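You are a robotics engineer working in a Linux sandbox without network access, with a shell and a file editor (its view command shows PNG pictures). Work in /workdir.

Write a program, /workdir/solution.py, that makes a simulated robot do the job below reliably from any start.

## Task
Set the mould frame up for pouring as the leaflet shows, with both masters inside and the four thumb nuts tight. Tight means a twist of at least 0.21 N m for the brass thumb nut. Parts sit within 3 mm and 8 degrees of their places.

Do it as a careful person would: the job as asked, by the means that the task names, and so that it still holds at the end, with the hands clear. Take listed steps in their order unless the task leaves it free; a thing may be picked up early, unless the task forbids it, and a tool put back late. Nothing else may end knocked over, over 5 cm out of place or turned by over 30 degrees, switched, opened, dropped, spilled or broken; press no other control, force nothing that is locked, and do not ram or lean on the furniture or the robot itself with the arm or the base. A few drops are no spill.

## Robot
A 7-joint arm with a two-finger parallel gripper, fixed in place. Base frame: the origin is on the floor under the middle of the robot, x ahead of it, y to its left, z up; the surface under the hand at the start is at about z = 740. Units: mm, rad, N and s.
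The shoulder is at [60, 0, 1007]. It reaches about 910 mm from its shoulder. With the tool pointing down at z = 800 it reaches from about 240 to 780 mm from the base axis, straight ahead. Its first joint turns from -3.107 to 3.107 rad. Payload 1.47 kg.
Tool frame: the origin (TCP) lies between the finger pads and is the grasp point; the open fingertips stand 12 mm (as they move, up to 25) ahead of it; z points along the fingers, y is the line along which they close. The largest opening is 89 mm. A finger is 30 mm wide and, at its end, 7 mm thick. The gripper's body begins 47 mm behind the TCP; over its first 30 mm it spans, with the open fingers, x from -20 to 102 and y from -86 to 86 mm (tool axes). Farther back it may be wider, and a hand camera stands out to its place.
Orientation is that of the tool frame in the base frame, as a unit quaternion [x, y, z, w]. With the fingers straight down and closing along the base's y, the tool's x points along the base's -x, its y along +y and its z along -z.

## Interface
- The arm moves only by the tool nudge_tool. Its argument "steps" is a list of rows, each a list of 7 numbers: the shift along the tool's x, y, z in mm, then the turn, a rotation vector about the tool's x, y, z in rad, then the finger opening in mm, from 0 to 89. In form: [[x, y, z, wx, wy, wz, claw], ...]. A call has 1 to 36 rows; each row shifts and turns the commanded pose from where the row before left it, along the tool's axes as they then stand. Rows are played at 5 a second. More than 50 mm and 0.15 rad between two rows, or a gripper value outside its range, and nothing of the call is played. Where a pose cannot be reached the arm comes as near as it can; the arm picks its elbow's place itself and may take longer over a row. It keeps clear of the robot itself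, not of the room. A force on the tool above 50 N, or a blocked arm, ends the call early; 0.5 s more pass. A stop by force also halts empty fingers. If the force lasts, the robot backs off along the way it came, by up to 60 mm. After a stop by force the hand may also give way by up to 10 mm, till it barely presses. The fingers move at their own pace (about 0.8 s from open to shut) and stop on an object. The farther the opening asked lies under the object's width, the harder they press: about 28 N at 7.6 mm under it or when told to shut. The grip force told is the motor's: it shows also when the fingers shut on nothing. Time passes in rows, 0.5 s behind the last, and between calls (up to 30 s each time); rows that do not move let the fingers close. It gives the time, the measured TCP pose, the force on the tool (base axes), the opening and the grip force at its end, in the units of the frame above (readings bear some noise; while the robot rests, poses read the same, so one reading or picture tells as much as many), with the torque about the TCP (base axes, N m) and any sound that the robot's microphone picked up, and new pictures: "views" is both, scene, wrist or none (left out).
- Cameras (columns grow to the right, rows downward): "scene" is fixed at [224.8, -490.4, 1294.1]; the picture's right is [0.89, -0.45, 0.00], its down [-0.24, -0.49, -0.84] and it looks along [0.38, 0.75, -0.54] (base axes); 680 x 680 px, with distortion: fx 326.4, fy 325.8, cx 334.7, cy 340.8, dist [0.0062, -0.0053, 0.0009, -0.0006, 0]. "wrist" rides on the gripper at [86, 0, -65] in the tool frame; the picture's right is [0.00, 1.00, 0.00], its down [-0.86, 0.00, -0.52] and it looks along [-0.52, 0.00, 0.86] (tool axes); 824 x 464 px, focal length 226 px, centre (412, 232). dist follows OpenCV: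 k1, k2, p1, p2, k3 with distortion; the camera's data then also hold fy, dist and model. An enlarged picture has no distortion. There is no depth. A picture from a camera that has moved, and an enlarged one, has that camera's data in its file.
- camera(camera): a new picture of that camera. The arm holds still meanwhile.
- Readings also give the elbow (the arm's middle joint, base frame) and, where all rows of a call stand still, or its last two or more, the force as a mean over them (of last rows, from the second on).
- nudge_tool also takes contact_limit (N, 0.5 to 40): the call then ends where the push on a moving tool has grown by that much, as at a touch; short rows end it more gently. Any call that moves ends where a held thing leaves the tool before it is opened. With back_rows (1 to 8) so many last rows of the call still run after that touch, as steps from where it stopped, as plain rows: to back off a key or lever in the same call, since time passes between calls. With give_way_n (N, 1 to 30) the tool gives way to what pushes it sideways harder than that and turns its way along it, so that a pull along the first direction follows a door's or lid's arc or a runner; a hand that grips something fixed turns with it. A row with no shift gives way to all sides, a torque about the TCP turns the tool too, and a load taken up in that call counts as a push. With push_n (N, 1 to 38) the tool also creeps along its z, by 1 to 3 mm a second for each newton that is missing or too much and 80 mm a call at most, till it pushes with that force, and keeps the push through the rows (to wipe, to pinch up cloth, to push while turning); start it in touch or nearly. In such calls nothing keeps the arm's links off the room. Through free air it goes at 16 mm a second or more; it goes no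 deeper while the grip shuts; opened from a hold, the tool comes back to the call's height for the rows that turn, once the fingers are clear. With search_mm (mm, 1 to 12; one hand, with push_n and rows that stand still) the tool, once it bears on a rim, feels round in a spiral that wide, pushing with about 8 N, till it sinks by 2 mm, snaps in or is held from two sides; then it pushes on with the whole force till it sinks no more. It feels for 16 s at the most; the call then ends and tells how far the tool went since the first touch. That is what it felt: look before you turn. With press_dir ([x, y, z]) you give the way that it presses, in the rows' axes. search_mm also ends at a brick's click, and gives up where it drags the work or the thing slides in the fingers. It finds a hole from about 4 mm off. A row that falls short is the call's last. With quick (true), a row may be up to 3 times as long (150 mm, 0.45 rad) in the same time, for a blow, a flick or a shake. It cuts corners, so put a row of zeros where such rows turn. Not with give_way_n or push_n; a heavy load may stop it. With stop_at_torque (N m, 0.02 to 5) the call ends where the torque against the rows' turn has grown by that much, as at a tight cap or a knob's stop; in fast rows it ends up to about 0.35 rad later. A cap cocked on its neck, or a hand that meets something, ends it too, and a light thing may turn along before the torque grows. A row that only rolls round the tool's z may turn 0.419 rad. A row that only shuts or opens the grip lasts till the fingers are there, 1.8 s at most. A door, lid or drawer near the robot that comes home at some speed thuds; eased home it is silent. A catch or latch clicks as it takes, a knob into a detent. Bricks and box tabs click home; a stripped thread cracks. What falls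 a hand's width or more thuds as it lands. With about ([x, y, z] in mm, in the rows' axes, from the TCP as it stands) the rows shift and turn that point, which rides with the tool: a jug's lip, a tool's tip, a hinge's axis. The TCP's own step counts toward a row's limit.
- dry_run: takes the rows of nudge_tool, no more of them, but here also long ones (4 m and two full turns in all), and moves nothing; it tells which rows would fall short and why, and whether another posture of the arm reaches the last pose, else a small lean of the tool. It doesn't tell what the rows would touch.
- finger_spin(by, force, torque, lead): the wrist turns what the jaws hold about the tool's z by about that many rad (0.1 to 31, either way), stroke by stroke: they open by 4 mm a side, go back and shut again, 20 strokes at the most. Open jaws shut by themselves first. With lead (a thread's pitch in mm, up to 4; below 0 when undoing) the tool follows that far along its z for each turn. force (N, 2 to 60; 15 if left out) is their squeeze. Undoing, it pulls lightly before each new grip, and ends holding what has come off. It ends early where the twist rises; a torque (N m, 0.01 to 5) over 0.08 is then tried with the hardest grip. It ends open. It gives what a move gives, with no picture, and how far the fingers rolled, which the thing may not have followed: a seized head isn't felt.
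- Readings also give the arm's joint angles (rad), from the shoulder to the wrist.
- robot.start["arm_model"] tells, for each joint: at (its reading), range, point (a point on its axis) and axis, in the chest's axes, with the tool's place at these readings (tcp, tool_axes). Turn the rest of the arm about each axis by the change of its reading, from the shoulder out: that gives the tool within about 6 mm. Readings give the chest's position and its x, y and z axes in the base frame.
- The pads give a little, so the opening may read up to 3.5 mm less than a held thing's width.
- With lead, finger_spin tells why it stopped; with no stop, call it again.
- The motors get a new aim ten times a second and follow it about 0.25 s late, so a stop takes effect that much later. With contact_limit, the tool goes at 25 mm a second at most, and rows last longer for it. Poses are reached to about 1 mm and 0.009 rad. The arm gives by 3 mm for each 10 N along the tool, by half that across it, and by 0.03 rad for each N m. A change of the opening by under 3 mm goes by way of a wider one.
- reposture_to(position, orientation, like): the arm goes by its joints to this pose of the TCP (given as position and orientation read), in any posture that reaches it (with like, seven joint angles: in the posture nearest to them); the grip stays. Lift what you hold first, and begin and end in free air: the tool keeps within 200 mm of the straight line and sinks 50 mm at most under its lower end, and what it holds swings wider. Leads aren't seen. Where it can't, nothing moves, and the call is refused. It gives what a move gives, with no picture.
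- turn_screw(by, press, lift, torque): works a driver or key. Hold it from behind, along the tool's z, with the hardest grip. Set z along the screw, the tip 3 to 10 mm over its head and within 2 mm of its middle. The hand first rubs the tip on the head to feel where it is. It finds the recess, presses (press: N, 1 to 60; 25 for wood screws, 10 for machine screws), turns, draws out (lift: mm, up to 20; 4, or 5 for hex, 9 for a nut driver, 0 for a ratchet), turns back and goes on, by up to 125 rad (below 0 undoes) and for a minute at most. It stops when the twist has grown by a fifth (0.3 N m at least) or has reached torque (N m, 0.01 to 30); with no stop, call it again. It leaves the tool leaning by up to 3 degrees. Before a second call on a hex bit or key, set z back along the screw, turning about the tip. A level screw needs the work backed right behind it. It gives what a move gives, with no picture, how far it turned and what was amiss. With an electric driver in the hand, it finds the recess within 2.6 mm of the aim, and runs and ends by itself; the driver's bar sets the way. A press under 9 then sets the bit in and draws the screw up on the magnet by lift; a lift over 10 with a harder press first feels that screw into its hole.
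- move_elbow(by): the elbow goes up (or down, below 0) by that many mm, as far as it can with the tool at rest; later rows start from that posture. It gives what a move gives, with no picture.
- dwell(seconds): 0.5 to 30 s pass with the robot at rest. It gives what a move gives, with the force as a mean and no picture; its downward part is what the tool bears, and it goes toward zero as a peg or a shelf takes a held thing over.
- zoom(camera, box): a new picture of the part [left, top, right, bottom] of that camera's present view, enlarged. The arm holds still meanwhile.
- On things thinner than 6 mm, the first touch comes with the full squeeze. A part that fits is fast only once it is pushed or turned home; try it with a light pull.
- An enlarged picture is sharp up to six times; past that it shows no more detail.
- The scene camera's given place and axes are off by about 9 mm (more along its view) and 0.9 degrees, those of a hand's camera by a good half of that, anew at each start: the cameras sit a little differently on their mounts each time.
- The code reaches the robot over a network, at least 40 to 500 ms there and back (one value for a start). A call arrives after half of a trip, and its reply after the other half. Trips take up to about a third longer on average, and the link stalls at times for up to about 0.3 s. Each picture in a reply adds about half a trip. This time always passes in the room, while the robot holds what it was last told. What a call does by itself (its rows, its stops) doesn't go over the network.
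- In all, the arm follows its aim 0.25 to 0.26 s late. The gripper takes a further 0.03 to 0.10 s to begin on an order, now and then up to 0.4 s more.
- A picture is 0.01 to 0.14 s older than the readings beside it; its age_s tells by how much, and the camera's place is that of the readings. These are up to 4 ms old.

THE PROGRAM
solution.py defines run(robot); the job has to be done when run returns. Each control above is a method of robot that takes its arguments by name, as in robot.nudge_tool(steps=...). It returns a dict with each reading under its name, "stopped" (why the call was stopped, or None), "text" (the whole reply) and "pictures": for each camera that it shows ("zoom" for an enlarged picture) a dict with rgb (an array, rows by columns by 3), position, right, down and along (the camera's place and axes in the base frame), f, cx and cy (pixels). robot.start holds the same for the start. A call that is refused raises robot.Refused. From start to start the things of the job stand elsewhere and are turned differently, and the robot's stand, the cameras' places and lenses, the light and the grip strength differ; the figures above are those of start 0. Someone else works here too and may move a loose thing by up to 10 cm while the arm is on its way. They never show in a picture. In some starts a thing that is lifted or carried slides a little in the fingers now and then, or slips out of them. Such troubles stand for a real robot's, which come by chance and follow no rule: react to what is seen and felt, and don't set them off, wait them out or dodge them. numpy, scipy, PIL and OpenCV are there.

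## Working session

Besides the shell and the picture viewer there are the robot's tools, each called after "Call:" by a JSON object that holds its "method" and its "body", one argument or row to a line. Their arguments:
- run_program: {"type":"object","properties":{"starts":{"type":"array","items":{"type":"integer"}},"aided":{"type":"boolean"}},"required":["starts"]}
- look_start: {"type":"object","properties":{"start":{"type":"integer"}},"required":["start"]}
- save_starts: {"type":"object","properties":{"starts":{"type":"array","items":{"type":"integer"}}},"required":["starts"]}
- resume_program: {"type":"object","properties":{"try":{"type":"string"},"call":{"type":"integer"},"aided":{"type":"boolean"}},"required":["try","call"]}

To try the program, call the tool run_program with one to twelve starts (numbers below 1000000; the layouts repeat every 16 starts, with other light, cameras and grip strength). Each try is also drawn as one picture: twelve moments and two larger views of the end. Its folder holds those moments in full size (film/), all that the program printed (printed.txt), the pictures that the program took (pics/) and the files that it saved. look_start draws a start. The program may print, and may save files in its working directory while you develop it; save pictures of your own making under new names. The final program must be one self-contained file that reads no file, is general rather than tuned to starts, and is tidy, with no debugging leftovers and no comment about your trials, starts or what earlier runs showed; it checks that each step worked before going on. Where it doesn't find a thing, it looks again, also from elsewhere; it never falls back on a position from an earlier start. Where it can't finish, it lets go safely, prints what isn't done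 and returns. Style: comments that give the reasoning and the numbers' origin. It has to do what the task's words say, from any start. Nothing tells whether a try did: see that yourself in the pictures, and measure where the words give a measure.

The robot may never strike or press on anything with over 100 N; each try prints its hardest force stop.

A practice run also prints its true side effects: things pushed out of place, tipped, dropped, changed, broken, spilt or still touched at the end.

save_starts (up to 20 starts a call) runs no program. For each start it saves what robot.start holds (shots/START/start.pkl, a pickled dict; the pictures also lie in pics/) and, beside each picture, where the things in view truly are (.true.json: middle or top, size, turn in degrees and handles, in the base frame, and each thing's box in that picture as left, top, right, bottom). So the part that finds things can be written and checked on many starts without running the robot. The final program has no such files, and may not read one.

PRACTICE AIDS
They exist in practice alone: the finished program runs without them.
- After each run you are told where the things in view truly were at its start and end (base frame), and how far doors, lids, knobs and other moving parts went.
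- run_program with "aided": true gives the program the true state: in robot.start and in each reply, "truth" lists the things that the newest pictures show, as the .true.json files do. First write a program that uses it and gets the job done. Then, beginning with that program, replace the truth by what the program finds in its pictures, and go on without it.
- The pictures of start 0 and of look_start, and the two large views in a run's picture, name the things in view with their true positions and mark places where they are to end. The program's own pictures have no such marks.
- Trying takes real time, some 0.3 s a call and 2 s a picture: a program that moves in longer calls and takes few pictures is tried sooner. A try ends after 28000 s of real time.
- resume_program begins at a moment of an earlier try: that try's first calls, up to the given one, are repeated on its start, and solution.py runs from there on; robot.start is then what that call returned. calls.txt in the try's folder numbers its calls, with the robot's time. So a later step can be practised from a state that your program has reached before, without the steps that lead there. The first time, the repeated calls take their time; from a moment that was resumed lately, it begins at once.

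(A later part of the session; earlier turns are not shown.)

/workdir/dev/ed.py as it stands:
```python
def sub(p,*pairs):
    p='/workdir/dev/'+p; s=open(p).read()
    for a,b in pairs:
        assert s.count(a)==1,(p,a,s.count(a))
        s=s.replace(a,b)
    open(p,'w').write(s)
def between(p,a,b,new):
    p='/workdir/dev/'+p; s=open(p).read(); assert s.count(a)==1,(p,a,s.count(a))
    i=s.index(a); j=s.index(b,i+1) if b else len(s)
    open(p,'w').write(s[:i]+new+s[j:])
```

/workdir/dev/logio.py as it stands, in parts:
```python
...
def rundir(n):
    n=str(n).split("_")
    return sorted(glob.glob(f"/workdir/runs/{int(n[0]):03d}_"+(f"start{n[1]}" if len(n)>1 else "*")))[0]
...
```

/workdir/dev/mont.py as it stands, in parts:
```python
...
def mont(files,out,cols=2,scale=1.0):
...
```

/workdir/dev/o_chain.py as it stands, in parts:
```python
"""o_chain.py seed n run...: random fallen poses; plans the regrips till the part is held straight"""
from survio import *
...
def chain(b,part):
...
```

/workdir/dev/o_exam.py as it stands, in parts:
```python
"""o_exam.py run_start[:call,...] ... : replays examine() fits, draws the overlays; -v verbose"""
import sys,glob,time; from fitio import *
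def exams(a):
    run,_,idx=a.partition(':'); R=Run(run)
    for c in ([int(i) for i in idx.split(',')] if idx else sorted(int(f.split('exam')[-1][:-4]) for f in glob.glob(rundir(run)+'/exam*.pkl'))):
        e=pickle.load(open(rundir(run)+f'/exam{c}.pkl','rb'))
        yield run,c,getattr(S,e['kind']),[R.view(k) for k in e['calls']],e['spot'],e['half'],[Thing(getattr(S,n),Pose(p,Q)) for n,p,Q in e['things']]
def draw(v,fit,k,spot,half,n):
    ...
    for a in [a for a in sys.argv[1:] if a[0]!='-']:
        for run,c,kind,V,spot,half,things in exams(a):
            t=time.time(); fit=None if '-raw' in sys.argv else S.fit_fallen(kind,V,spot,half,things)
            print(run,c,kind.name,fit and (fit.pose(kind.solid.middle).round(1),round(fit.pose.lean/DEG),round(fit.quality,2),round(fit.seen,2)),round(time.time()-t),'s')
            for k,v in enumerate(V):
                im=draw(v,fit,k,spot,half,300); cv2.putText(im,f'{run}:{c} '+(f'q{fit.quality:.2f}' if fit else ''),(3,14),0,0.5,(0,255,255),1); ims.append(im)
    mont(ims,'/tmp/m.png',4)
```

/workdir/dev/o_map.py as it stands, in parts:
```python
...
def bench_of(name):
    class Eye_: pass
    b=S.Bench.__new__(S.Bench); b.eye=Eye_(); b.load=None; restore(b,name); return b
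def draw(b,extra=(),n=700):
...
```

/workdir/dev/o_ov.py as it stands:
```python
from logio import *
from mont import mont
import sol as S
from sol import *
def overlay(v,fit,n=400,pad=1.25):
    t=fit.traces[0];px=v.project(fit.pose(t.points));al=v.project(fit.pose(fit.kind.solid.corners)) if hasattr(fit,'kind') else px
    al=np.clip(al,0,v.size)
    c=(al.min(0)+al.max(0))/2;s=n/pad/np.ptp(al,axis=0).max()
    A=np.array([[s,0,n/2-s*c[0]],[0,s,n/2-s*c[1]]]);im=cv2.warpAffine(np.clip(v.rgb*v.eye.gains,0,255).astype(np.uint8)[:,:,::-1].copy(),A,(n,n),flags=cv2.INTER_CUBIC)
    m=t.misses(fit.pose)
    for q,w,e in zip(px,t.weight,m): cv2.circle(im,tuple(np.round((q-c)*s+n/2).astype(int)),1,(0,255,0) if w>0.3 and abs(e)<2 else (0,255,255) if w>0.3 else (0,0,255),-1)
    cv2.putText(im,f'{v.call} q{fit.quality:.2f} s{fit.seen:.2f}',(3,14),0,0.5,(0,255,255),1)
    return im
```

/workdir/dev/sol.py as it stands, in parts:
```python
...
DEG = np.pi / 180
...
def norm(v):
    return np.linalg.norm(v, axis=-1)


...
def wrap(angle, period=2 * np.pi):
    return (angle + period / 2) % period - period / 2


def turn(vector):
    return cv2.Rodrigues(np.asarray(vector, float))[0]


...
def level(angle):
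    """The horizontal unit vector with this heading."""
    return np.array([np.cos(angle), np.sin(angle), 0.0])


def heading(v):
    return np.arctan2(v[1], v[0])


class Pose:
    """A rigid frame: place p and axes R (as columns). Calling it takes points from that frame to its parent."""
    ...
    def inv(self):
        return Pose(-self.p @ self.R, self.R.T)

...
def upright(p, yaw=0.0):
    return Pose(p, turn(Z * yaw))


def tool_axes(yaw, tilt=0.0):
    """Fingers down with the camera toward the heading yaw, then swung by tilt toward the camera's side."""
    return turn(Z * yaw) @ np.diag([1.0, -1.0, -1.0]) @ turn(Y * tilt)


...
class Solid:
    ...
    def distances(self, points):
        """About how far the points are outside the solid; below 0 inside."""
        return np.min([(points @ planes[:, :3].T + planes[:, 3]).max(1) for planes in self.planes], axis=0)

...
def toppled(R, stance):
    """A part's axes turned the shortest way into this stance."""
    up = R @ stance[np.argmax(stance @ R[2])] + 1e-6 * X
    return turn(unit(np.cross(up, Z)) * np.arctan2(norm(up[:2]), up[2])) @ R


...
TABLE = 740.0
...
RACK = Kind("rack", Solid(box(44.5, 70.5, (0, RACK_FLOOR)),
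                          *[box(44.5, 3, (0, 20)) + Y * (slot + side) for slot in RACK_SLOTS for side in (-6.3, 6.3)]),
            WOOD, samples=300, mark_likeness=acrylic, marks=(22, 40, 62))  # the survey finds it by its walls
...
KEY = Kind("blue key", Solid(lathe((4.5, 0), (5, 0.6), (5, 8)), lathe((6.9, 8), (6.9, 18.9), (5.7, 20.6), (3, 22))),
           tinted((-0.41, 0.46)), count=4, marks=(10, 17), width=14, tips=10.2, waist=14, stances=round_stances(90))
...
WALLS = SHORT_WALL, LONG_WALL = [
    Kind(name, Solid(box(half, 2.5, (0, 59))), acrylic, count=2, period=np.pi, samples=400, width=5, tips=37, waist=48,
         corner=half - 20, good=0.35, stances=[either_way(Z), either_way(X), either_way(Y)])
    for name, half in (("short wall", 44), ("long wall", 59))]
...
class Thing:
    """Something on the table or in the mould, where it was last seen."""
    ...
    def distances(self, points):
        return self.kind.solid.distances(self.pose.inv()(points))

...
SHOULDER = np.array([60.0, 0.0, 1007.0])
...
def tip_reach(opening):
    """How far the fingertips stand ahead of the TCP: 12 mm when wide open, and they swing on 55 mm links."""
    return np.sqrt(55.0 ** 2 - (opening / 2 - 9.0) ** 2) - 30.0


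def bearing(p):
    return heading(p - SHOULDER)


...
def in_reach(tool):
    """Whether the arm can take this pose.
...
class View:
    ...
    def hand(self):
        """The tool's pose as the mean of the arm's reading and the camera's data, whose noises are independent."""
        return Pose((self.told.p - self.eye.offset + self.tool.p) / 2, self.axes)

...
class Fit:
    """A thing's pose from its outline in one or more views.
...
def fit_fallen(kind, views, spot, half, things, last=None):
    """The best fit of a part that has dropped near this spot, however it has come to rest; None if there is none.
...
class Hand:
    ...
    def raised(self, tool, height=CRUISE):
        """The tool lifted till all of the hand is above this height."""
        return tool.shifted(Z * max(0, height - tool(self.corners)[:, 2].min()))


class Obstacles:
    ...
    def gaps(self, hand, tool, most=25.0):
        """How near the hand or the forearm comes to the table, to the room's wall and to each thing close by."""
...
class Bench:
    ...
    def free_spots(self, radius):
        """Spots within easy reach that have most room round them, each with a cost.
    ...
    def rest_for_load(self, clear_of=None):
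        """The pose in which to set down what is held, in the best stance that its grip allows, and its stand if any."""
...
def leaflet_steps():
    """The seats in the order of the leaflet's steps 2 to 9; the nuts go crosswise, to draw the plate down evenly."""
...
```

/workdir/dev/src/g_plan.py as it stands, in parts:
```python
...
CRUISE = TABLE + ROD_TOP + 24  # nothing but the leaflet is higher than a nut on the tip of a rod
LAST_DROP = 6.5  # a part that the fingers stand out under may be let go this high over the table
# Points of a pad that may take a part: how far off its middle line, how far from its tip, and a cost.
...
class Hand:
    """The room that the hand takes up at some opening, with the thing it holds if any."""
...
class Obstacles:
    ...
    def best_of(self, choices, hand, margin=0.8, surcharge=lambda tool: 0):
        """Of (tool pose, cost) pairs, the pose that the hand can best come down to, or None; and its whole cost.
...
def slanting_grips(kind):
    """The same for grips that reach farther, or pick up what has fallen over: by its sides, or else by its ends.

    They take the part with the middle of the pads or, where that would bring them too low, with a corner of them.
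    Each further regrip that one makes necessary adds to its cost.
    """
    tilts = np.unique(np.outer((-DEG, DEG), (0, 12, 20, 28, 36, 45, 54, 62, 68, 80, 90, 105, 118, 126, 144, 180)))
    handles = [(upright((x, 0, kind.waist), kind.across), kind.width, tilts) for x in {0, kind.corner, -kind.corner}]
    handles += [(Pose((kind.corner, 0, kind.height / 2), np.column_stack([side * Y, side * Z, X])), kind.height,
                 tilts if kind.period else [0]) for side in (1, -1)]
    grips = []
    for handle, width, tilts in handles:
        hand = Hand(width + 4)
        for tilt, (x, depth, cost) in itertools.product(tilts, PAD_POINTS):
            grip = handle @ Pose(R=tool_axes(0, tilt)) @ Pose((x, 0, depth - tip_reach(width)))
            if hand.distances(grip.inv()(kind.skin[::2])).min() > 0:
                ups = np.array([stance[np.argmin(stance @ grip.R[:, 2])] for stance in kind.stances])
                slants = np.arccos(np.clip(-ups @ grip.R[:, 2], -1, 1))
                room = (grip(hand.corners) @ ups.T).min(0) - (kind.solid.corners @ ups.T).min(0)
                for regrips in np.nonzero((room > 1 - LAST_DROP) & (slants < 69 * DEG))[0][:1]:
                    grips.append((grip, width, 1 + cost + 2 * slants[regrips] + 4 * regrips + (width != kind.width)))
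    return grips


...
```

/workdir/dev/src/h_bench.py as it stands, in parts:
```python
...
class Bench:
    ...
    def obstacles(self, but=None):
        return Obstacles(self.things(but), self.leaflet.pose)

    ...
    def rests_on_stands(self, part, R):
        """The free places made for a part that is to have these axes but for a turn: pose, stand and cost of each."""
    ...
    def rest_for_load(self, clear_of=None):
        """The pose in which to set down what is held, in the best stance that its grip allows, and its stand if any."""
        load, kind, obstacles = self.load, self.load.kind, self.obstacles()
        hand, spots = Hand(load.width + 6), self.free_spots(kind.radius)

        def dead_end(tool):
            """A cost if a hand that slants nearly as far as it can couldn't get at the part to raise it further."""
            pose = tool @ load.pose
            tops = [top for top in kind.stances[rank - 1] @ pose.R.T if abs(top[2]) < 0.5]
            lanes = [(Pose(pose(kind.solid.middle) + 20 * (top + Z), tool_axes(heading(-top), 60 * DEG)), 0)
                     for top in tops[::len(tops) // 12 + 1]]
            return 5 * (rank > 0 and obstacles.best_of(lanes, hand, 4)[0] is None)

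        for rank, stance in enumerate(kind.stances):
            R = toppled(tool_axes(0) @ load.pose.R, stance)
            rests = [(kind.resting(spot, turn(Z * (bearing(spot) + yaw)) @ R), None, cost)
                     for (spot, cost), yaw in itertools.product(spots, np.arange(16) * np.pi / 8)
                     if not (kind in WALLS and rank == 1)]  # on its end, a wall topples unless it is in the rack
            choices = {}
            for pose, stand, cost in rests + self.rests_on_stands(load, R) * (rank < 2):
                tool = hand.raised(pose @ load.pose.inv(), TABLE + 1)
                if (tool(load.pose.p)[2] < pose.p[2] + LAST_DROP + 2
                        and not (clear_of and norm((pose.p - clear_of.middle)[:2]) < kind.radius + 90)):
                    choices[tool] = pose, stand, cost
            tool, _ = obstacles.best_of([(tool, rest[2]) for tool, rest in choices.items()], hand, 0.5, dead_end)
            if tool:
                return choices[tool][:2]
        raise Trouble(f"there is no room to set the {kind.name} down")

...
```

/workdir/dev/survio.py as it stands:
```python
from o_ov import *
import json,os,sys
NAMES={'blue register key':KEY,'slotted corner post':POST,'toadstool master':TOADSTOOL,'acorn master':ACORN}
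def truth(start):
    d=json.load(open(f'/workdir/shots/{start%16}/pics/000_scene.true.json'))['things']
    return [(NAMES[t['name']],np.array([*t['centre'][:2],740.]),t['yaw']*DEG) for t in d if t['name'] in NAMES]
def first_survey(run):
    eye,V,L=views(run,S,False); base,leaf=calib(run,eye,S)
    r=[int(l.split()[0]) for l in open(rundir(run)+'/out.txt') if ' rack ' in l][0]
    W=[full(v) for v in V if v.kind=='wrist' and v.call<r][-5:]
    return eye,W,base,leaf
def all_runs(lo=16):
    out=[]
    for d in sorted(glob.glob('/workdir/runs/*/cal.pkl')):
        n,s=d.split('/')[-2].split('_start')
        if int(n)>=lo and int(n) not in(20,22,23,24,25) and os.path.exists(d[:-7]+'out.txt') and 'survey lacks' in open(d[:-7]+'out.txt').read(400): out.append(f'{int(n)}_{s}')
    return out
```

```bash
cd /workdir/dev && python3 - <<'E'
from ed import *
sub('src/g_plan.py',
('LAST_DROP = 6.5  # a part that the fingers stand out under may be let go this high over the table','LAST_DROPS = np.array([6.5, 12, 6.5])  # by stance: how high over the table a part may be let go, if the pads are lower'),
('105, 118, 126','105, 112, 118, 126'),
('(room > 1 - LAST_DROP)','(room > 1 - LAST_DROPS[:len(ups)])'))
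sub('src/h_bench.py',('pose.p[2] + LAST_DROP + 2','pose.p[2] + LAST_DROPS[rank] + 4'))
E
./build.sh; export OMP_NUM_THREADS=1; cat > o_tmp.py <<'E'
from survio import *
from o_map import bench_of
for run in '26_16 26_17 26_18 26_19 26_20 26_21 26_22 28_39 18_8 21_9 26_26 21_11 21_12 19_13 19_14 21_15'.split():
    b=bench_of(rundir(run).split('/')[-1]+'/cal.pkl'); out=[]
    for seat in leaflet_steps()[:14]:
        part=min([t for t in b.loose if t.kind is seat.kind],key=lambda t:norm(t.middle-SHOULDER)); b.loose.remove(part); kind=seat.kind
        if kind in WALLS:
            ob=b.obstacles(); ok=[]
            for tilt in (22,28,36,45,54,62,68):
                tool=Pose((kind.corner,29.5,2.5),tool_axes(np.pi,tilt*DEG))@Pose((10,0,4.5-tip_reach(59)))
                hold=tool.inv()@Pose((0,0,2.5),turn(-X*np.pi/2))
                rests=b.rests_on_stands(part,toppled(tool_axes(0)@hold.R,kind.stances[1]))
                if ob.best_of([(p@hold.inv(),0) for p,_,_ in rests],Hand(65),2)[0]: ok.append(tilt)
            out.append(ok)
        b.fitted.append(Thing(seat.kind,b.base.pose@seat.pose))
    r=[t for t in b.loose if t.kind is RACK][0].pose
    print(run,round(norm((r.p-SHOULDER)[:2])),round(wrap(r.yaw-bearing(r.p),np.pi)/DEG),b.leaflet.pose.inv()(r.p).round()[:2],round(wrap(r.yaw-b.leaflet.pose.yaw,np.pi)/DEG),*out)
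E
python3 o_tmp.py
```

```text
2152 solution.py
26_16 520 -65 [ -96. -157.] 87 [54, 62, 68] [54, 62, 68] [45, 54, 62, 68] [45, 54, 62, 68]
26_17 490 -74 [ -99. -192.] 85 [28, 54, 62, 68] [28, 36, 54, 62, 68] [22, 28, 36, 45, 54, 62, 68] [22, 28, 36, 45, 54, 62, 68]
26_18 485 -49 [ -88. -197.] -84 [28, 36, 45, 54, 62, 68] [28, 36, 45, 54, 62, 68] [22, 28, 36, 45, 54, 62, 68] [22, 28, 36, 45, 54, 62, 68]
26_19 469 -74 [-102. -184.] -89 [54, 62, 68] [28, 36, 54, 62, 68] [22, 28, 36, 45, 54, 62, 68] [22, 28, 36, 45, 54, 62, 68]
26_20 440 -62 [-124. -220.] 84 [54, 62, 68] [45, 54, 62, 68] [36, 45, 54, 62, 68] [36, 45, 54, 62, 68]
26_21 566 -77 [-102. -186.] -89 [28, 36, 54, 62, 68] [28, 36, 54, 62, 68] [22, 28, 36, 54, 62, 68] [22, 28, 36, 54, 62, 68]
26_22 462 -44 [ -94. -206.] -76 [36, 45, 54, 62, 68] [36, 45, 54, 62, 68] [22, 28, 36, 45, 54, 62, 68] [22, 28, 36, 45, 54, 62, 68]
28_39 509 -83 [-102. -174.] 87 [54, 62, 68] [54, 62, 68] [36, 45, 54, 62, 68] [36, 45, 54, 62, 68]
18_8 537 -73 [ -99. -194.] 87 [28, 54, 62, 68] [28, 36, 54, 62, 68] [22, 28, 36, 45, 54, 62, 68] [22, 28, 36, 45, 54, 62, 68]
21_9 505 -63 [ -93. -167.] -88 [54, 62, 68] [54, 62, 68] [45, 54, 62, 68] [45, 54, 62, 68]
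26_26 481 -66 [-100. -168.] -85 [54, 62, 68] [54, 62, 68] [45, 54, 62, 68] [22, 45, 54, 62, 68]
21_11 503 -62 [-148. -250.] 81 [54, 62, 68] [45, 54, 62, 68] [36, 45, 54, 62, 68] [22, 28, 36, 45, 54, 62, 68]
21_12 512 -59 [-118. -168.] -77 [54, 62, 68] [45, 54, 62, 68] [36, 45, 54, 62, 68] [36, 45, 54, 62, 68]
19_13 498 -38 [ -96. -197.] -76 [28, 36, 45, 54, 62, 68] [28, 36, 45, 54, 62, 68] [22, 28, 36, 45, 54, 62, 68] [22, 28, 36, 45, 54, 62, 68]
19_14 596 -76 [ -94. -112.] 84 [28, 36, 62, 68] [28, 36, 62, 68] [22, 28, 36, 62, 68] [22, 28, 36, 62, 68]
21_15 480 -84 [-106. -231.] 70 [54, 62, 68] [45, 54, 62, 68] [36, 45, 54, 62, 68] [28, 36, 45, 54, 62, 68]
```

```bash
cd /workdir/dev && export OMP_NUM_THREADS=1; cat > o_tmp.py <<'E'
from o_chain import *
from o_map import draw
ims=[]
for run in sys.argv[1:]:
  for n in (10,12):
    b=bench_of(rundir(run).split('/')[-1]+'/cal.pkl'); b.stood=b.stood[:-2]
    for seat in leaflet_steps()[:n+1]:
        part=min([t for t in b.loose if t.kind is seat.kind],key=lambda t:norm(t.middle-SHOULDER)); b.loose.remove(part); kind=seat.kind
        b.fitted.append(Thing(seat.kind,b.base.pose@seat.pose))
    b.fitted.pop()
    tool=Pose((kind.corner,29.5,2.5),tool_axes(np.pi,36*DEG))@Pose((10,0,4.5-tip_reach(59)))
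    part.pose=tool.inv()@Pose((0,0,2.5),turn(-X*np.pi/2)); part.width=59; b.load=part
    sp=b.free_spots(kind.radius)
    try: pose,st=b.rest_for_load()
    except Trouble: print(run,n,len(sp),'no rest'); continue
    b.load=None; part=Thing(kind,pose,True); b.loose.append(part)
    if run=='26_20': ims.append(draw(b,[np.array([s for s,c in sp])]))
    print(run,n,len(sp),bool(st),*chain(b,part)[:4],flush=True)
if ims: mont(ims,'/tmp/m.png',2)
E
(timeout 500 python3 o_tmp.py 26_16 26_17 26_18 26_19 26_20 26_21 26_22 28_39 > /tmp/a.txt 2>&1 & timeout 500 python3 o_tmp.py 18_8 21_9 26_26 21_11 21_12 19_13 19_14 21_15 > /tmp/b.txt 2>&1; wait); cat /tmp/a.txt /tmp/b.txt
```

```text
26_16 10 70 False [l90 t62 w59+14 1s -> l90 t28R d0 0s] [l90 t62 w5+14 0s -> l0 t28R d0 0s]
26_16 12 46 False [l90 t54 w59+14 2s -> l90 t36R d0 0s] [l90 t62 w5+14 0s -> l0 t28R d0 0s]
26_17 10 45 False [l90 t62 w59+14 0s -> l90 t28R d0 0s] [l90 t62 w5+14 0s -> l0 t28R d0 0s]
26_17 12 16 True [l90 t62 w5+14 0s -> l0 t28R d0 0s] [l0 t0 w5+14 0s OK
26_18 10 29 True [l90 t62 w5+14 0s -> l0 t28R d0 0s] [l0 t0 w5+14 0s OK
26_18 12 15 True [l90 t62 w5+14 0s -> l0 t28R d0 0s] [l0 t0 w5+14 0s OK
26_19 10 77 False [l90 t54 w59+14 1s -> l90 t36R d0 0s] [l90 t62 w5+14 0s -> l0 t28R d0 0s]
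26_19 12 50 True [l90 t62 w5+14 0s -> l0 t28R d0 0s] [l0 t0 w5+14 0s OK
26_20 10 61 False [l90 t54 w59+14 0s -> l90 t36R d0 0s] [l90 t62 w5+14 0s -> l0 t28R d0 0s]
26_20 12 38 True [l90 t62 w5+14 0s -> l0 t28R d0 0s] [l0 t0 w5+14 0s OK
26_21 10 45 True [l90 t62 w5+14 0s -> l0 t28R d0 0s] [l0 t0 w5+14 0s OK
26_21 12 19 True [l90 t62 w5+14 0s -> l0 t28R d0 0s] [l0 t0 w5+14 0s OK
26_22 10 88 True [l90 t62 w5+14 0s -> l0 t28R d0 0s] [l0 t0 w5+14 0s OK
26_22 12 48 True [l90 t62 w5+14 0s -> l0 t28R d0 0s] [l0 t0 w5+14 0s OK
28_39 10 57 False [l90 t62 w59+14 0s -> l90 t28R d0 0s] [l90 t62 w5+14 0s -> l0 t28R d0 0s]
28_39 12 29 True [l90 t62 w5+14 0s -> l0 t28R d0 0s] [l0 t0 w5+14 0s OK
18_8 10 73 False [l90 t62 w59+14 1s -> l90 t28R d0 0s] [l90 t62 w5+14 0s -> l0 t28R d0 0s]
18_8 12 38 True [l90 t62 w5+14 0s -> l0 t28R d0 0s] [l0 t0 w5+14 0s OK
21_9 10 61 False [l90 t62 w59+14 0s -> l90 t28R d0 0s] [l90 t62 w5+14 0s -> l0 t28R d0 0s]
21_9 12 27 False [l90 t62 w59+14 0s -> l90 t28R d0 0s] [l90 t62 w5+14 0s -> l0 t28R d0 0s]
26_26 10 81 False [l90 t62 w59+14 0s -> l90 t28R d0 0s] [l90 t62 w5+14 0s -> l0 t28R d0 0s]
26_26 12 54 True [l90 t62 w5+14 0s -> l0 t28R d0 0s] [l0 t0 w5+14 0s OK
21_11 10 49 False [l90 t54 w59+14 0s -> l90 t36R d0 0s] [l90 t62 w5+14 0s -> l0 t28R d0 0s]
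21_11 12 29 True [l90 t62 w5+14 0s -> l0 t28R d0 0s] [l0 t0 w5+14 0s OK
21_12 10 73 False [l90 t54 w59+14 1s -> l90 t36R d0 0s] [l90 t62 w5+14 0s -> l0 t28R d0 0s]
21_12 12 37 True [l90 t62 w5+14 0s -> l0 t28R d0 0s] [l0 t0 w5+14 0s OK
19_13 10 41 True [l90 t54 w5+14 0s -> l0 t36R d0 0s] [l0 t0 w5+14 0s OK
19_13 12 13 True [l90 t54 w5+14 0s -> l0 t36R d0 0s] [l0 t0 w5+14 0s OK
19_14 10 53 True [l90 t62 w5+14 0s -> l0 t28R d0 0s] [l0 t0 w5+14 0s OK
19_14 12 27 True [l90 t62 w5+14 0s -> l0 t28R d0 0s] [l0 t0 w5+14 0s OK
21_15 10 66 False [l90 t62 w59+14 0s -> l90 t28R d0 0s] [l90 t62 w5+14 0s -> l0 t28R d0 0s]
21_15 12 33 True [l90 t62 w5+14 0s -> l0 t28R d0 0s] [l0 t0 w5+14 0s OK
```

View /tmp/m.png

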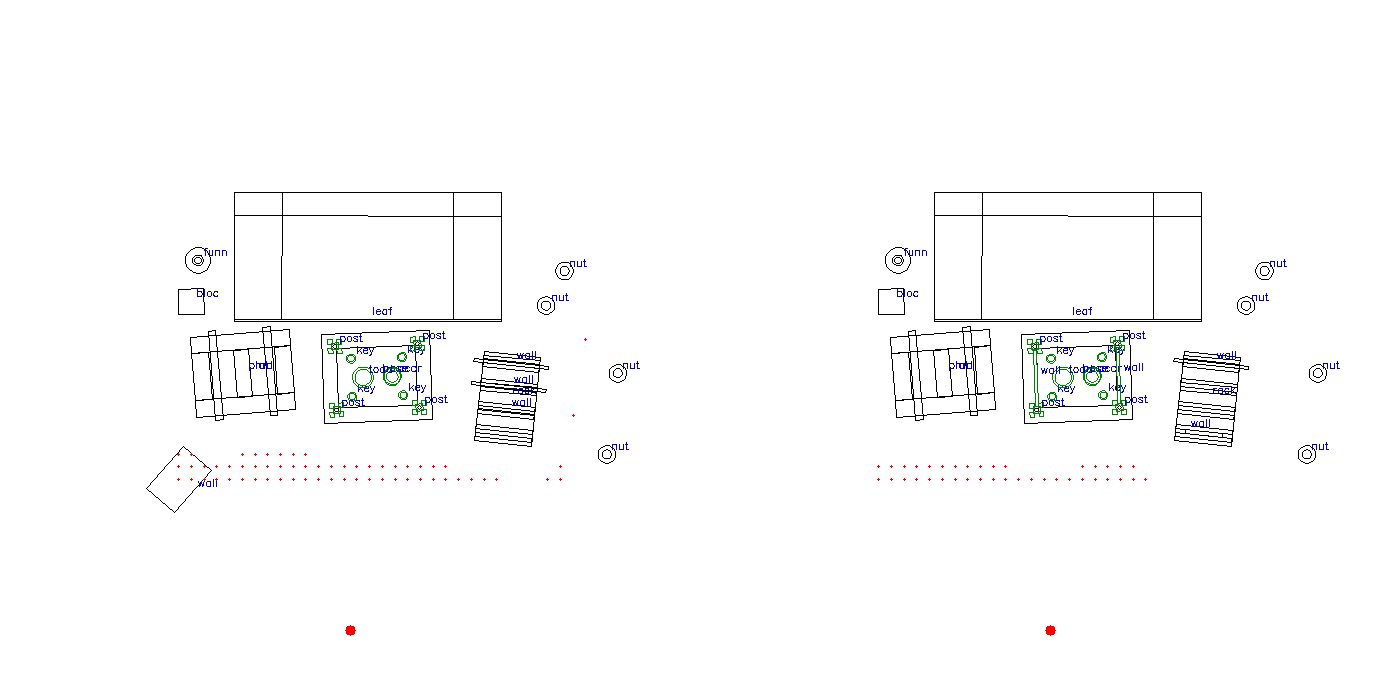

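```bash
cd /workdir/dev && python3 - <<'E'
from ed import *
sub('src/h_bench.py',
('''            """A cost if a hand that slants nearly as far as it can couldn't get at the part to raise it further."""
''','''            """A cost if the part would lie where it lay, or where no slanting hand gets at it to raise it further."""
'''),
('''            return 5 * (rank > 0 and obstacles.best_of(lanes, hand, 4)[0] is None)
''','''            return 5 * (rank > 0 and (norm(pose.p - self.last.p) < 50 or not obstacles.best_of(lanes, hand, 4)[0]))
'''))
sub('o_chain.py',('b.load=part\n','b.load=part; b.last=g.pose\n'))
E
./build.sh; export OMP_NUM_THREADS=1; (K=key,post,master timeout 500 python3 o_chain.py 5 3 26_16 26_17 26_18 26_19 26_20 26_21 26_22 28_39 > /tmp/a.txt 2>&1 & K=key,nut,funnel timeout 500 python3 o_chain.py 6 3 18_8 21_9 26_26 21_11 21_12 19_13 19_14 21_15 > /tmp/b.txt 2>&1; wait); cat /tmp/a.txt /tmp/b.txt | awk '{n=gsub(/->/,"->"); if (n>2 || $NF!="OK") print substr($0,1,200); else c[n]++} END{for(k in c) print k,c[k]}'
```

```text
2152 solution.py
26_16 blue k r368 gap7 [l180 t0 w14+14 4s -> l180 t0 d0 0s] [l180 t68 w14+14 0s -> l90 t22 d7 0s] [l90 t62 w14+14 0s -> l0 t28 d2 0s] [l0 t0 w14+14 0s OK
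26_17 blue k r573 gap3 [l90 t0 w14+14 1s -> l90 t0 d0 7s] [l90 t0 w14+14 0s -> l90 t0 d0 6s] [l90 t0 w14+14 1s -> l90 t0 d0 7s] [l90 t0 w14+14 1s -> l90 t0 d0 7s] [l90 t0 w14+14 1s -> l90 t0 d0 7s] [l
26_19 blue k r487 gap3 NO GRIP
26_19 blue k r510 gap50 [l90 t0 w14+14 1s -> l90 t0 d0 4s] [l90 t0 w14+14 1s -> l90 t0 d0 5s] [l90 t0 w14+14 1s -> l90 t0 d0 4s] [l90 t0 w14+14 1s -> l90 t0 d0 5s] [l90 t0 w14+14 1s -> l90 t0 d0 5s] [
28_39 corner r784 gap3 NO GRIP
28_39 corner r703 gap2 NO GRIP
21_9 blue k r345 gap7 [l180 t0 w14+14 2s -> l180 t0 d0 0s] [l180 t68 w14+14 0s -> l90 t22 d7 1s] [l90 t54 w14+14 0s -> l0 t36 d5 0s] [l0 t0 w14+14 0s OK
21_11 blue k r427 gap29 [l90 t3 w14+14 1s -> l90 t0 d0 6s] [l90 t0 w14+14 0s -> l90 t0 d0 6s] [l90 t0 w14+14 0s -> l90 t0 d0 6s] [l90 t0 w14+14 0s -> l90 t0 d0 6s] [l90 t0 w14+14 0s -> l90 t0 d0 6s] [
21_11 blue k r508 gap4 [l90 t0 w22+7 8s -> l90 t0 d0 5s] [l90 t3 w14+14 1s -> l90 t0 d0 5s] [l90 t0 w14+14 1s -> l90 t0 d0 4s] [l90 t0 w14+14 1s -> l90 t0 d0 4s] [l90 t0 w14+14 1s -> l90 t0 d0 4s] [l9
21_11 blue k r520 gap11 [l180 t0 w14+14 7s -> l180 t0 d0 0s] [l180 t68 w14+14 3s -> l90 t22 d5 1s] [l90 t62 w14+14 0s -> l0 t28 d2 0s] [l0 t0 w14+14 0s OK
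19_13 blue k r307 gap14 [l180 t0 w14+14 2s -> l180 t0 d0 1s] [l180 t68 w14+14 0s -> l90 t22 d7 0s] [l90 t54B w14+14 0s -> l0 t36 d5 0s] [l0 t0 w14+14 0s OK
19_14 blue k r638 gap5 [l90 t0 w14+14 1s -> l90 t0 d0 4s] [l90 t0 w14+14 0s -> l90 t0 d0 4s] [l90 t0 w14+14 0s -> l90 t0 d0 4s] [l90 t0 w14+14 0s -> l90 t0 d0 4s] [l90 t0 w14+14 0s -> l90 t0 d0 4s] [l
0 1
1 18
2 17
```

```bash
cd /workdir/dev && export OMP_NUM_THREADS=1; cat > o_tmp.py <<'E'
from o_chain import *
from o_map import draw
ims=[]
for run in sys.argv[1:]:
    b=bench_of(rundir(run).split('/')[-1]+'/cal.pkl'); b.stood=b.stood[:-2]
    part=min([t for t in b.loose if t.kind is KEY],key=lambda t:norm(t.middle-SHOULDER)); b.loose.remove(part); kind=KEY
    b.last=part.pose
    part.pose=(upright((0,0,14))@Pose(R=tool_axes(0,90*DEG))@Pose((0,0,4.5-tip_reach(14)))).inv(); b.load=part
    sp=b.free_spots(kind.radius)
    pose,st=b.rest_for_load(); ob=b.obstacles()
    top=pose.R[:,2]; lane=Pose(pose(kind.solid.middle) + 20 * (top + Z), tool_axes(heading(-top), 60 * DEG))
    print(run,len(sp),'lane',in_reach(lane),ob.gaps(Hand(20),lane).round())
    n=0;good=[]
    for s,c in sp:
        for y in np.arange(16)*np.pi/8:
            top=level(bearing(s)+y); l=Pose(s+7*Z + 20 * (top + Z), tool_axes(heading(-top), 60 * DEG))
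            if ob.best_of([(l,0)],Hand(20),4)[0]: good.append(s+top*8)
    print('  lanes',len(good))
    b.load=None; part=Thing(kind,pose,True); b.loose.append(part)
    ims.append(draw(b,[np.array([s for s,c in sp]),lane(Hand(20).corners)]))
mont(ims,'/tmp/m.png',2)
E
timeout 500 python3 o_tmp.py 26_17 26_19 21_11 19_14
```

```text
26_17 90 lane False [  1. -71.   4.  25.   0.  25.]
  lanes 0
26_19 88 lane False [ 1. 25. 25.]
  lanes 0
21_11 90 lane False [  1. -58.  25.  25.  20.  17.  24.  25.]
  lanes 0
19_14 72 lane False [ 1. 25. 25.  9. 25.]
  lanes 0
```

View /tmp/m.png

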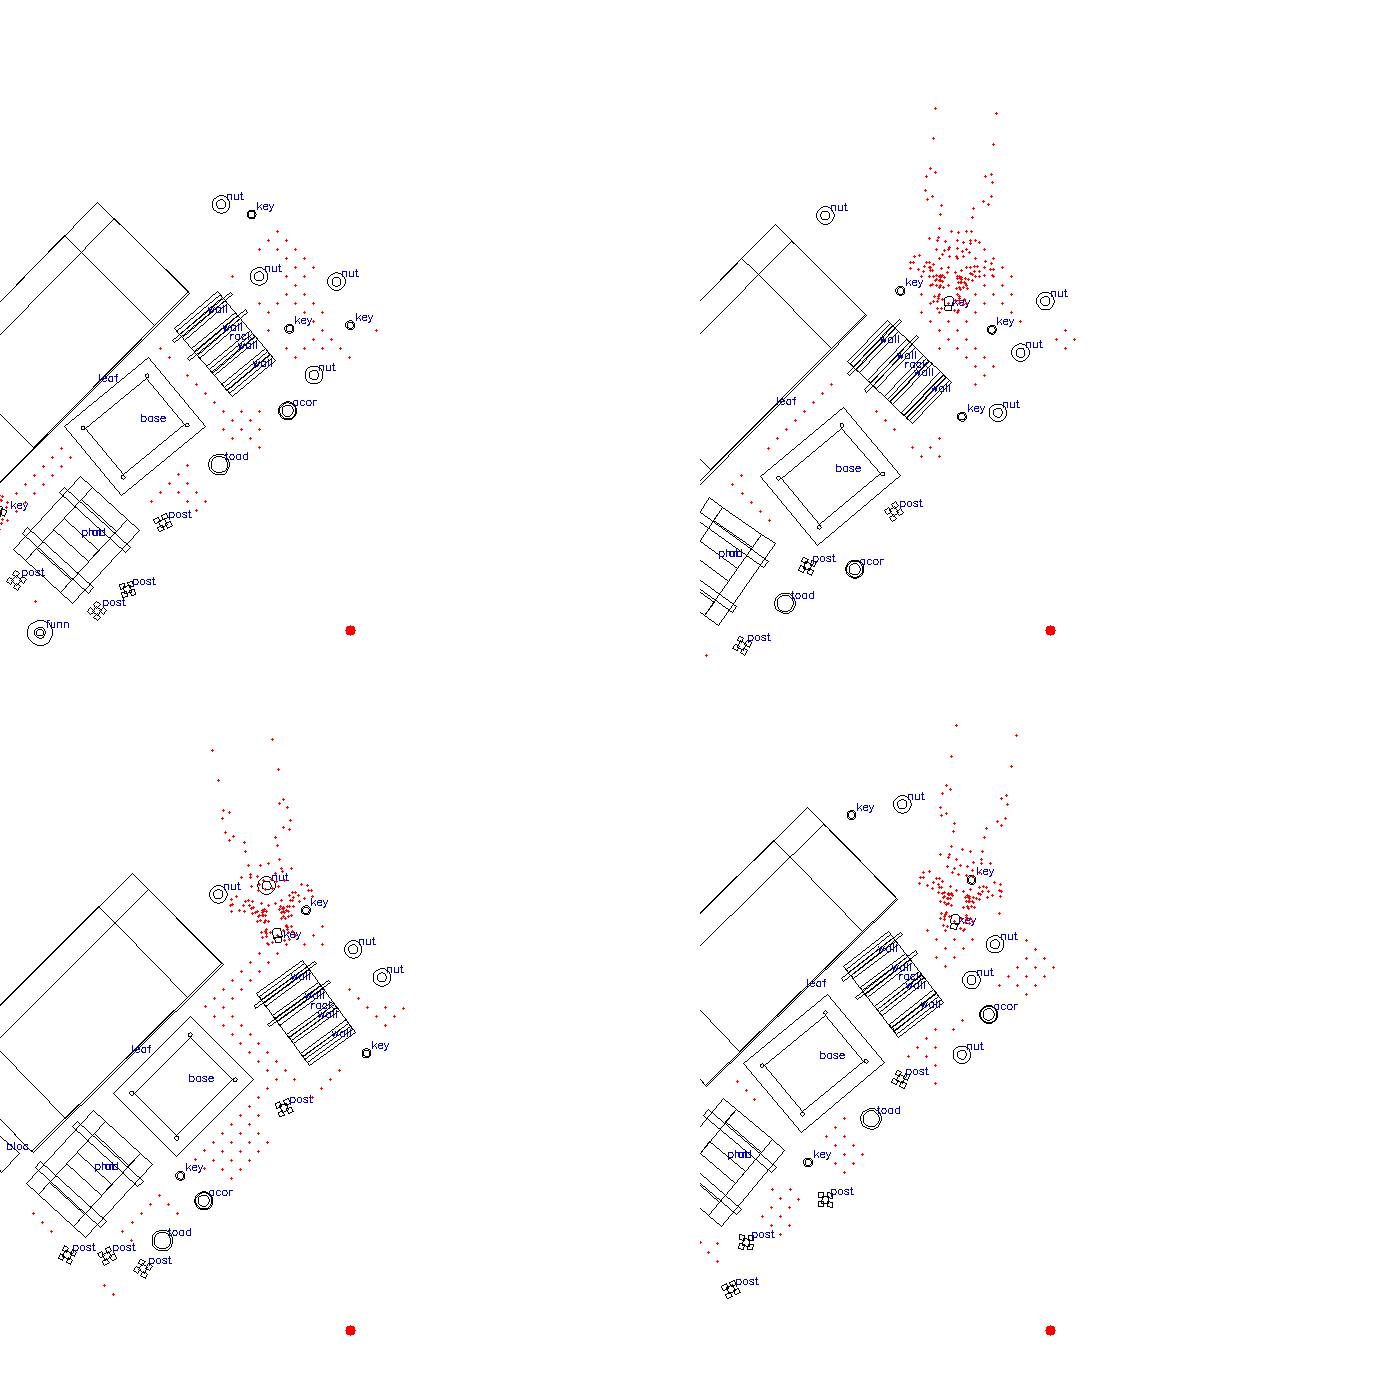

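```bash
cd /workdir/dev && python3 - <<'E'
from ed import *
sub('src/h_bench.py',
('''            lanes = [(Pose(pose(kind.solid.middle) + 20 * (top + Z), tool_axes(heading(-top), 60 * DEG)), 0)
                     for top in tops[::len(tops) // 12 + 1]]
''','''            lanes = [(hand.raised(Pose(pose(kind.solid.middle) + 20 * top, tool_axes(heading(-top), 60 * DEG)),
                                  TABLE + 3), 0) for top in tops[::len(tops) // 12 + 1]]
'''),('best_of(lanes, hand, 4)','best_of(lanes, hand, 2.5)'))
E
./build.sh; export OMP_NUM_THREADS=1; (K=key,post,master timeout 500 python3 o_chain.py 5 3 26_16 26_17 26_18 26_19 26_20 26_21 26_22 28_39 > /tmp/a.txt 2>&1 & K=key,funnel,wall timeout 500 python3 o_chain.py 6 3 18_8 21_9 26_26 21_11 21_12 19_13 19_14 21_15 > /tmp/b.txt 2>&1; wait); cat /tmp/a.txt /tmp/b.txt | awk '{n=gsub(/->/,"->"); if (n>3 || $NF!="OK") print substr($0,1,200); else c[n]++} END{for(k in c) print k,c[k]}'
```

```text
2152 solution.py
26_19 blue k r487 gap3 NO GRIP
28_39 corner r784 gap3 NO GRIP
28_39 corner r703 gap2 NO GRIP
1 17
2 21
3 7
```

```bash
cd /workdir/dev && python3 - <<'E'
from ed import *
sub('o_exam.py',("for n,p,Q in e['things']]","for n,p,Q in e['things']],e.get('last') and Pose(*e['last'])"),
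('spot,half,things in exams','spot,half,things,last in exams'),('S.fit_fallen(kind,V,spot,half,things)','S.fit_fallen(kind,V,spot,half,things,last)'),
("mont(ims,'/tmp/m.png',4)","mont(ims,os.environ.get('O','/tmp/m.png'),8 if len(ims)>24 else 4)"),("draw(v,fit,k,spot,half,300)","draw(v,fit,k,spot,half,int(os.environ.get('N',300)))"),('import sys,glob,time;','import sys,glob,time,os;'))
E
export OMP_NUM_THREADS=1; ls ../runs/02[89]*/exam* | wc -l; (N=180 O=/tmp/m1.png timeout 570 python3 o_exam.py 29_1 29_9 29_4 > /tmp/a.txt 2>&1 & N=180 O=/tmp/m2.png timeout 570 python3 o_exam.py 29_12 28_34:263,842,1173 29_2 29_14 > /tmp/b.txt 2>&1; wait); cat /tmp/a.txt /tmp/b.txt
```

```text
100
29_1 123 blue key (array([212.5, 228.3, 747. ]), 90, 0.88, 1.0) 4 s
29_1 280 blue key (array([395.7, 347.5, 776.4]), 0, 0.96, 1.0) 4 s
29_1 424 acorn master (array([307.5, 255.2, 753.4]), 101, 0.93, 1.0) 6 s
29_1 568 toadstool master (array([357. , 360. , 777.6]), 64, 0.74, 1.0) 5 s
29_1 580 toadstool master None 5 s
29_1 592 toadstool master (array([357. , 359.8, 777.2]), 65, 0.74, 0.99) 5 s
29_1 604 toadstool master (array([358.5, 358.8, 780.4]), 73, 0.47, 0.81) 5 s
29_1 616 toadstool master None 4 s
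29_1 660 toadstool master (array([357. , 360.1, 777.7]), 64, 0.72, 1.0) 5 s
29_1 672 toadstool master (array([357. , 360. , 777.7]), 63, 0.72, 0.99) 5 s
29_1 684 toadstool master (array([357. , 359.8, 777.5]), 64, 0.75, 0.96) 5 s
29_1 696 toadstool master (array([357.2, 360. , 777.7]), 65, 0.73, 0.92) 5 s
29_1 740 corner post (array([245.2, 333.8, 751.2]), 90, 0.83, 0.96) 3 s
29_9 230 acorn master (array([547.8,  16.7, 753.3]), 101, 0.92, 1.0) 5 s
29_9 335 toadstool master None 5 s
29_9 383 toadstool master None 5 s
29_9 423 corner post (array([141.2, 363.2, 769.6]), 180, 0.9, 0.98) 3 s
29_9 597 short wall (array([495.5, 127.4, 777.7]), 176, 0.83, 0.83) 4 s
29_9 610 short wall None 2 s
29_9 623 short wall None 1 s
29_9 635 short wall (array([495.6, 127.3, 777.3]), 176, 0.85, 0.65) 3 s
29_9 740 long wall (array([478. , 193.1, 761.9]), 90, 0.93, 0.91) 5 s
29_9 819 long wall (array([563.7,  45.9, 749.5]), 90, 0.82, 1.0) 3 s
29_4 127 blue key (array([337.8,  15.9, 746.9]), 90, 0.86, 0.69) 4 s
29_12 176 blue key (array([374.6, 322.4, 776.7]), 0, 0.91, 1.0) 5 s
29_12 323 toadstool master None 5 s
29_12 369 toadstool master None 5 s
29_12 463 corner post (array([248.5, 346.6, 770.2]), 180, 0.8, 1.0) 3 s
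29_12 746 thumb nut (array([404. , 459.6, 838.6]), 0, 0.71, 1.0) 5 s
29_12 759 thumb nut None 3 s
29_12 771 thumb nut None 3 s
29_12 783 thumb nut (array([403.9, 459.5, 838.6]), 0, 0.67, 0.76) 5 s
28_34 263 corner post (array([ 283.6, -130.8,  750.6]), 90, 0.92, 1.0) 2 s
28_34 842 corner post None 3 s
28_34 1173 thumb nut (array([ 607.2, -368.1,  746.6]), 180, 0.79, 1.0) 4 s
29_2 164 blue key (array([405.2, -19.5, 775.4]), 180, 0.87, 0.99) 4 s
29_2 219 blue key (array([ 305.2, -269.9,  747.1]), 90, 0.81, 0.86) 4 s
29_14 120 blue key (array([339.1, 300.6, 747.4]), 90, 0.82, 1.0) 5 s
29_14 371 blue key (array([658. , 126.3, 747.3]), 90, 0.83, 1.0) 5 s
```

```bash
cd /workdir/dev && export OMP_NUM_THREADS=1; N=260 timeout 570 python3 o_exam.py 29_9:335,597,819 29_12:323,746 | tail -0; grep -E "DROPPED" ../runs/029_start9/out.txt ../runs/029_start12/out.txt | cut -c1-170
```

```text
../runs/029_start9/out.txt: 184 DROPPED acorn master from [567.  50. 883.] in mould frame [286. -76. 143.]
../runs/029_start9/out.txt: 289 DROPPED toadstool master from [385. 151. 884.] in mould frame [  79. -103.  143.]
../runs/029_start9/out.txt: 394 DROPPED corner post from [142. 362. 851.] in mould frame [-242.  -77.  110.]
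../runs/029_start9/out.txt: 534 DROPPED corner post from [463. 282. 878.] in mould frame [ 65.  50. 138.]
../runs/029_start9/out.txt: 551 DROPPED short wall from [498. 128. 891.] in mould frame [184. -54. 150.]
../runs/029_start9/out.txt: 693 DROPPED long wall from [471. 203. 890.] in mould frame [118.  -9. 149.]
../runs/029_start12/out.txt: 130 DROPPED blue key from [364. 336. 872.] in mould frame [ 53.   8. 131.]
../runs/029_start12/out.txt: 273 DROPPED toadstool master from [412. 394. 819.] in mould frame [-22.   0.  78.]
../runs/029_start12/out.txt: 433 DROPPED corner post from [280. 357. 892.] in mould frame [ 98. -66. 151.]
../runs/029_start12/out.txt: 671 DROPPED thumb nut from [407. 460. 847.] in mould frame [-65. -50. 107.]Exception ignored on flushing sys.stdout:
BrokenPipeError: [Errno 32] Broken pipe
```

View /tmp/m.png

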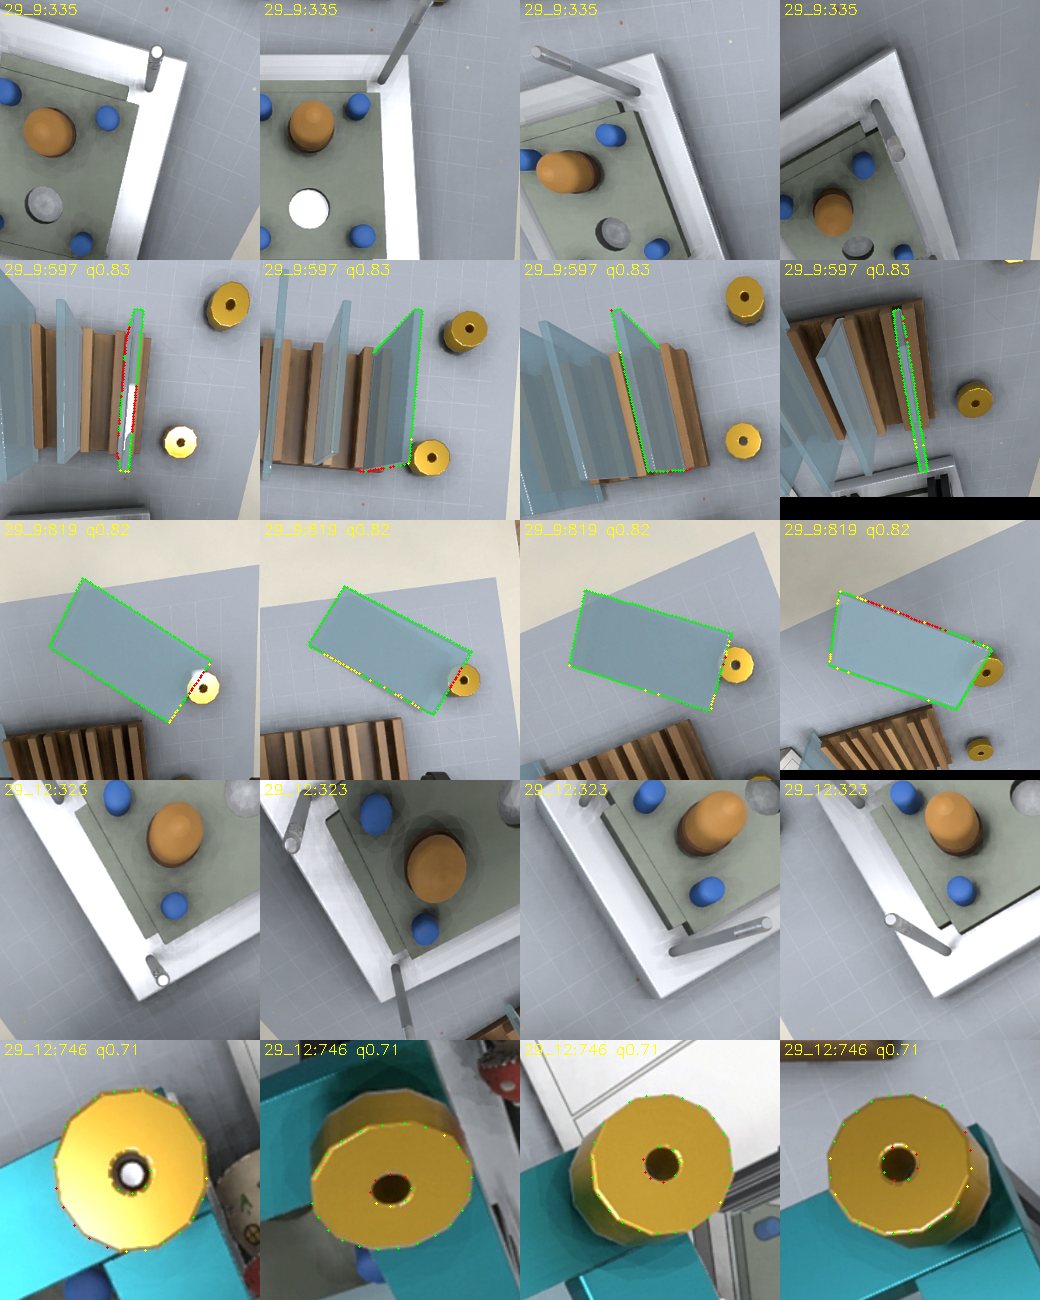

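```bash
cd /workdir/dev && export OMP_NUM_THREADS=1; cat > o_tmp.py <<'E'
from o_exam import *
from o_chain import chain
from o_map import bench_of
S.DBG=lambda *a:None
for run,c,kind,V,spot,half,things,last in exams('29_9:597,740'):
    r=[t for t in things if t.kind is RACK][0]
    for v in V:
        f=Fit(RACK,[v],r.pose,(1.5,1.5,0,0,0,0.015),hiders=[(t.kind.solid,t.pose) for t in things if t is not r])
        print(c,(r.pose.inv()@f.pose).p.round(1),round(f.pose.yaw-r.pose.yaw,3),round(f.quality,2),round(f.seen,2))
for a in '29_1:568,740 29_4:127 29_2 29_9:597,740,819 29_12:746 28_34:1173 29_14'.split():
  for run,c,kind,V,spot,half,things,last in exams(a):
    fit=S.fit_fallen(kind,V,spot,half,things,last)
    st=sorted([(int(f.split('state')[-1][:-4]),f) for f in glob.glob(rundir(run)+'/state*.pkl')]); st=[f for k,f in st if k>=c][:1]
    b=bench_of('/'.join((st[0] if st else rundir(run)+'/cal.pkl').split('/')[-2:]))
    b.loose=[t for t in b.loose if not(t.kind is kind and norm(t.middle-fit.pose(kind.solid.middle))<25)]
    part=Thing(kind,fit.pose,True); b.loose.append(part)
    print(run,c,kind.name,[(t.kind.name[:7],round(g)) for t in b.things(part) if (g:=t.distances(part.skin).min())<20],*chain(b,part),flush=True)
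E
timeout 550 python3 o_tmp.py
```

```text
597 [0.2 1.6 0. ] -0.012 0.65 0.51
597 [ 0.4 -0.5  0. ] -0.013 0.49 0.76
597 [0.5 1.1 0. ] -0.012 0.69 0.51
597 [-0.   0.9  0. ] -0.017 0.83 0.54
740 [0.1 0.7 0. ] -0.024 0.61 0.31
740 [0.1 1.  0. ] -0.023 0.67 0.8
740 [-0.   0.2  0. ] -0.023 0.7 0.66
740 [0.2 0.8 0. ] -0.025 0.55 0.31
29_1 568 toadstool master [('mould f', -4), ('blue ke', 3), ('blue ke', 12), ('acorn m', 17)] [l64 t10 w33+14 59s -> l0 t54 d0 0s] [l0 t0 w33+14 0s OK
29_1 740 corner post [('mould f', 7), ('top pla', 5)] NO GRIP
29_4 127 blue key [('corner ', 16), ('acorn m', -2)] NO GRIP
29_2 164 blue key [('mould f', 0), ('blue ke', 3)] [l180 t36 w14+14 5s -> l90 t54 d8 1s] [l90 t62 w14+14 0s -> l0 t28 d2 0s] [l0 t0 w14+14 0s OK
29_2 219 blue key [('corner ', 7)] [l90 t0 w22+14 7s -> l90 t0 d0 1s] [l90 t62 w14+14 0s -> l0 t28 d2 0s] [l0 t0 w14+14 0s OK
29_9 597 short wall [('rack', -1)] [l4 t4 w5+14 0s OK
29_9 740 long wall [('mould f', 0), ('rack', 0), ('corner ', 2), ('corner ', 16), ('short w', -1)] [l90 t43 w59+14 3s -> l90 t45R d0 0s] [l90 t62 w5+14 0s -> l0 t28R d0 0s] [l0 t0 w5+14 0s OK
29_9 819 long wall [('rack', 10), ('thumb n', 1)] [l90 t62B w59+14 0s -> l90 t20R d0 0s] [l90 t62 w5+14 0s -> l0 t28R d0 0s] [l0 t0 w5+14 0s OK
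29_12 746 thumb nut [('mould f', -3), ('corner ', 15), ('short w', 16), ('long wa', 16), ('top pla', 7)] [l0 t0 w28+14 0s OK
28_34 1173 thumb nut [] [l180 t68 w28+14 0s -> l90 t22 d0 0s] [l90 t62B w28+14 0s -> l0 t28 d3 0s] [l0 t0 w28+14 0s OK
29_14 120 blue key [] [l90 t6 w14+14 0s -> l90 t0 d0 0s] [l90 t62 w14+14 0s -> l0 t28 d2 0s] [l0 t0 w14+14 0s OK
29_14 371 blue key [] [l90 t0 w14+14 0s -> l90 t0 d0 0s] [l90 t62 w14+14 0s -> l0 t28 d2 0s] [l0 t0 w14+14 0s OK
```

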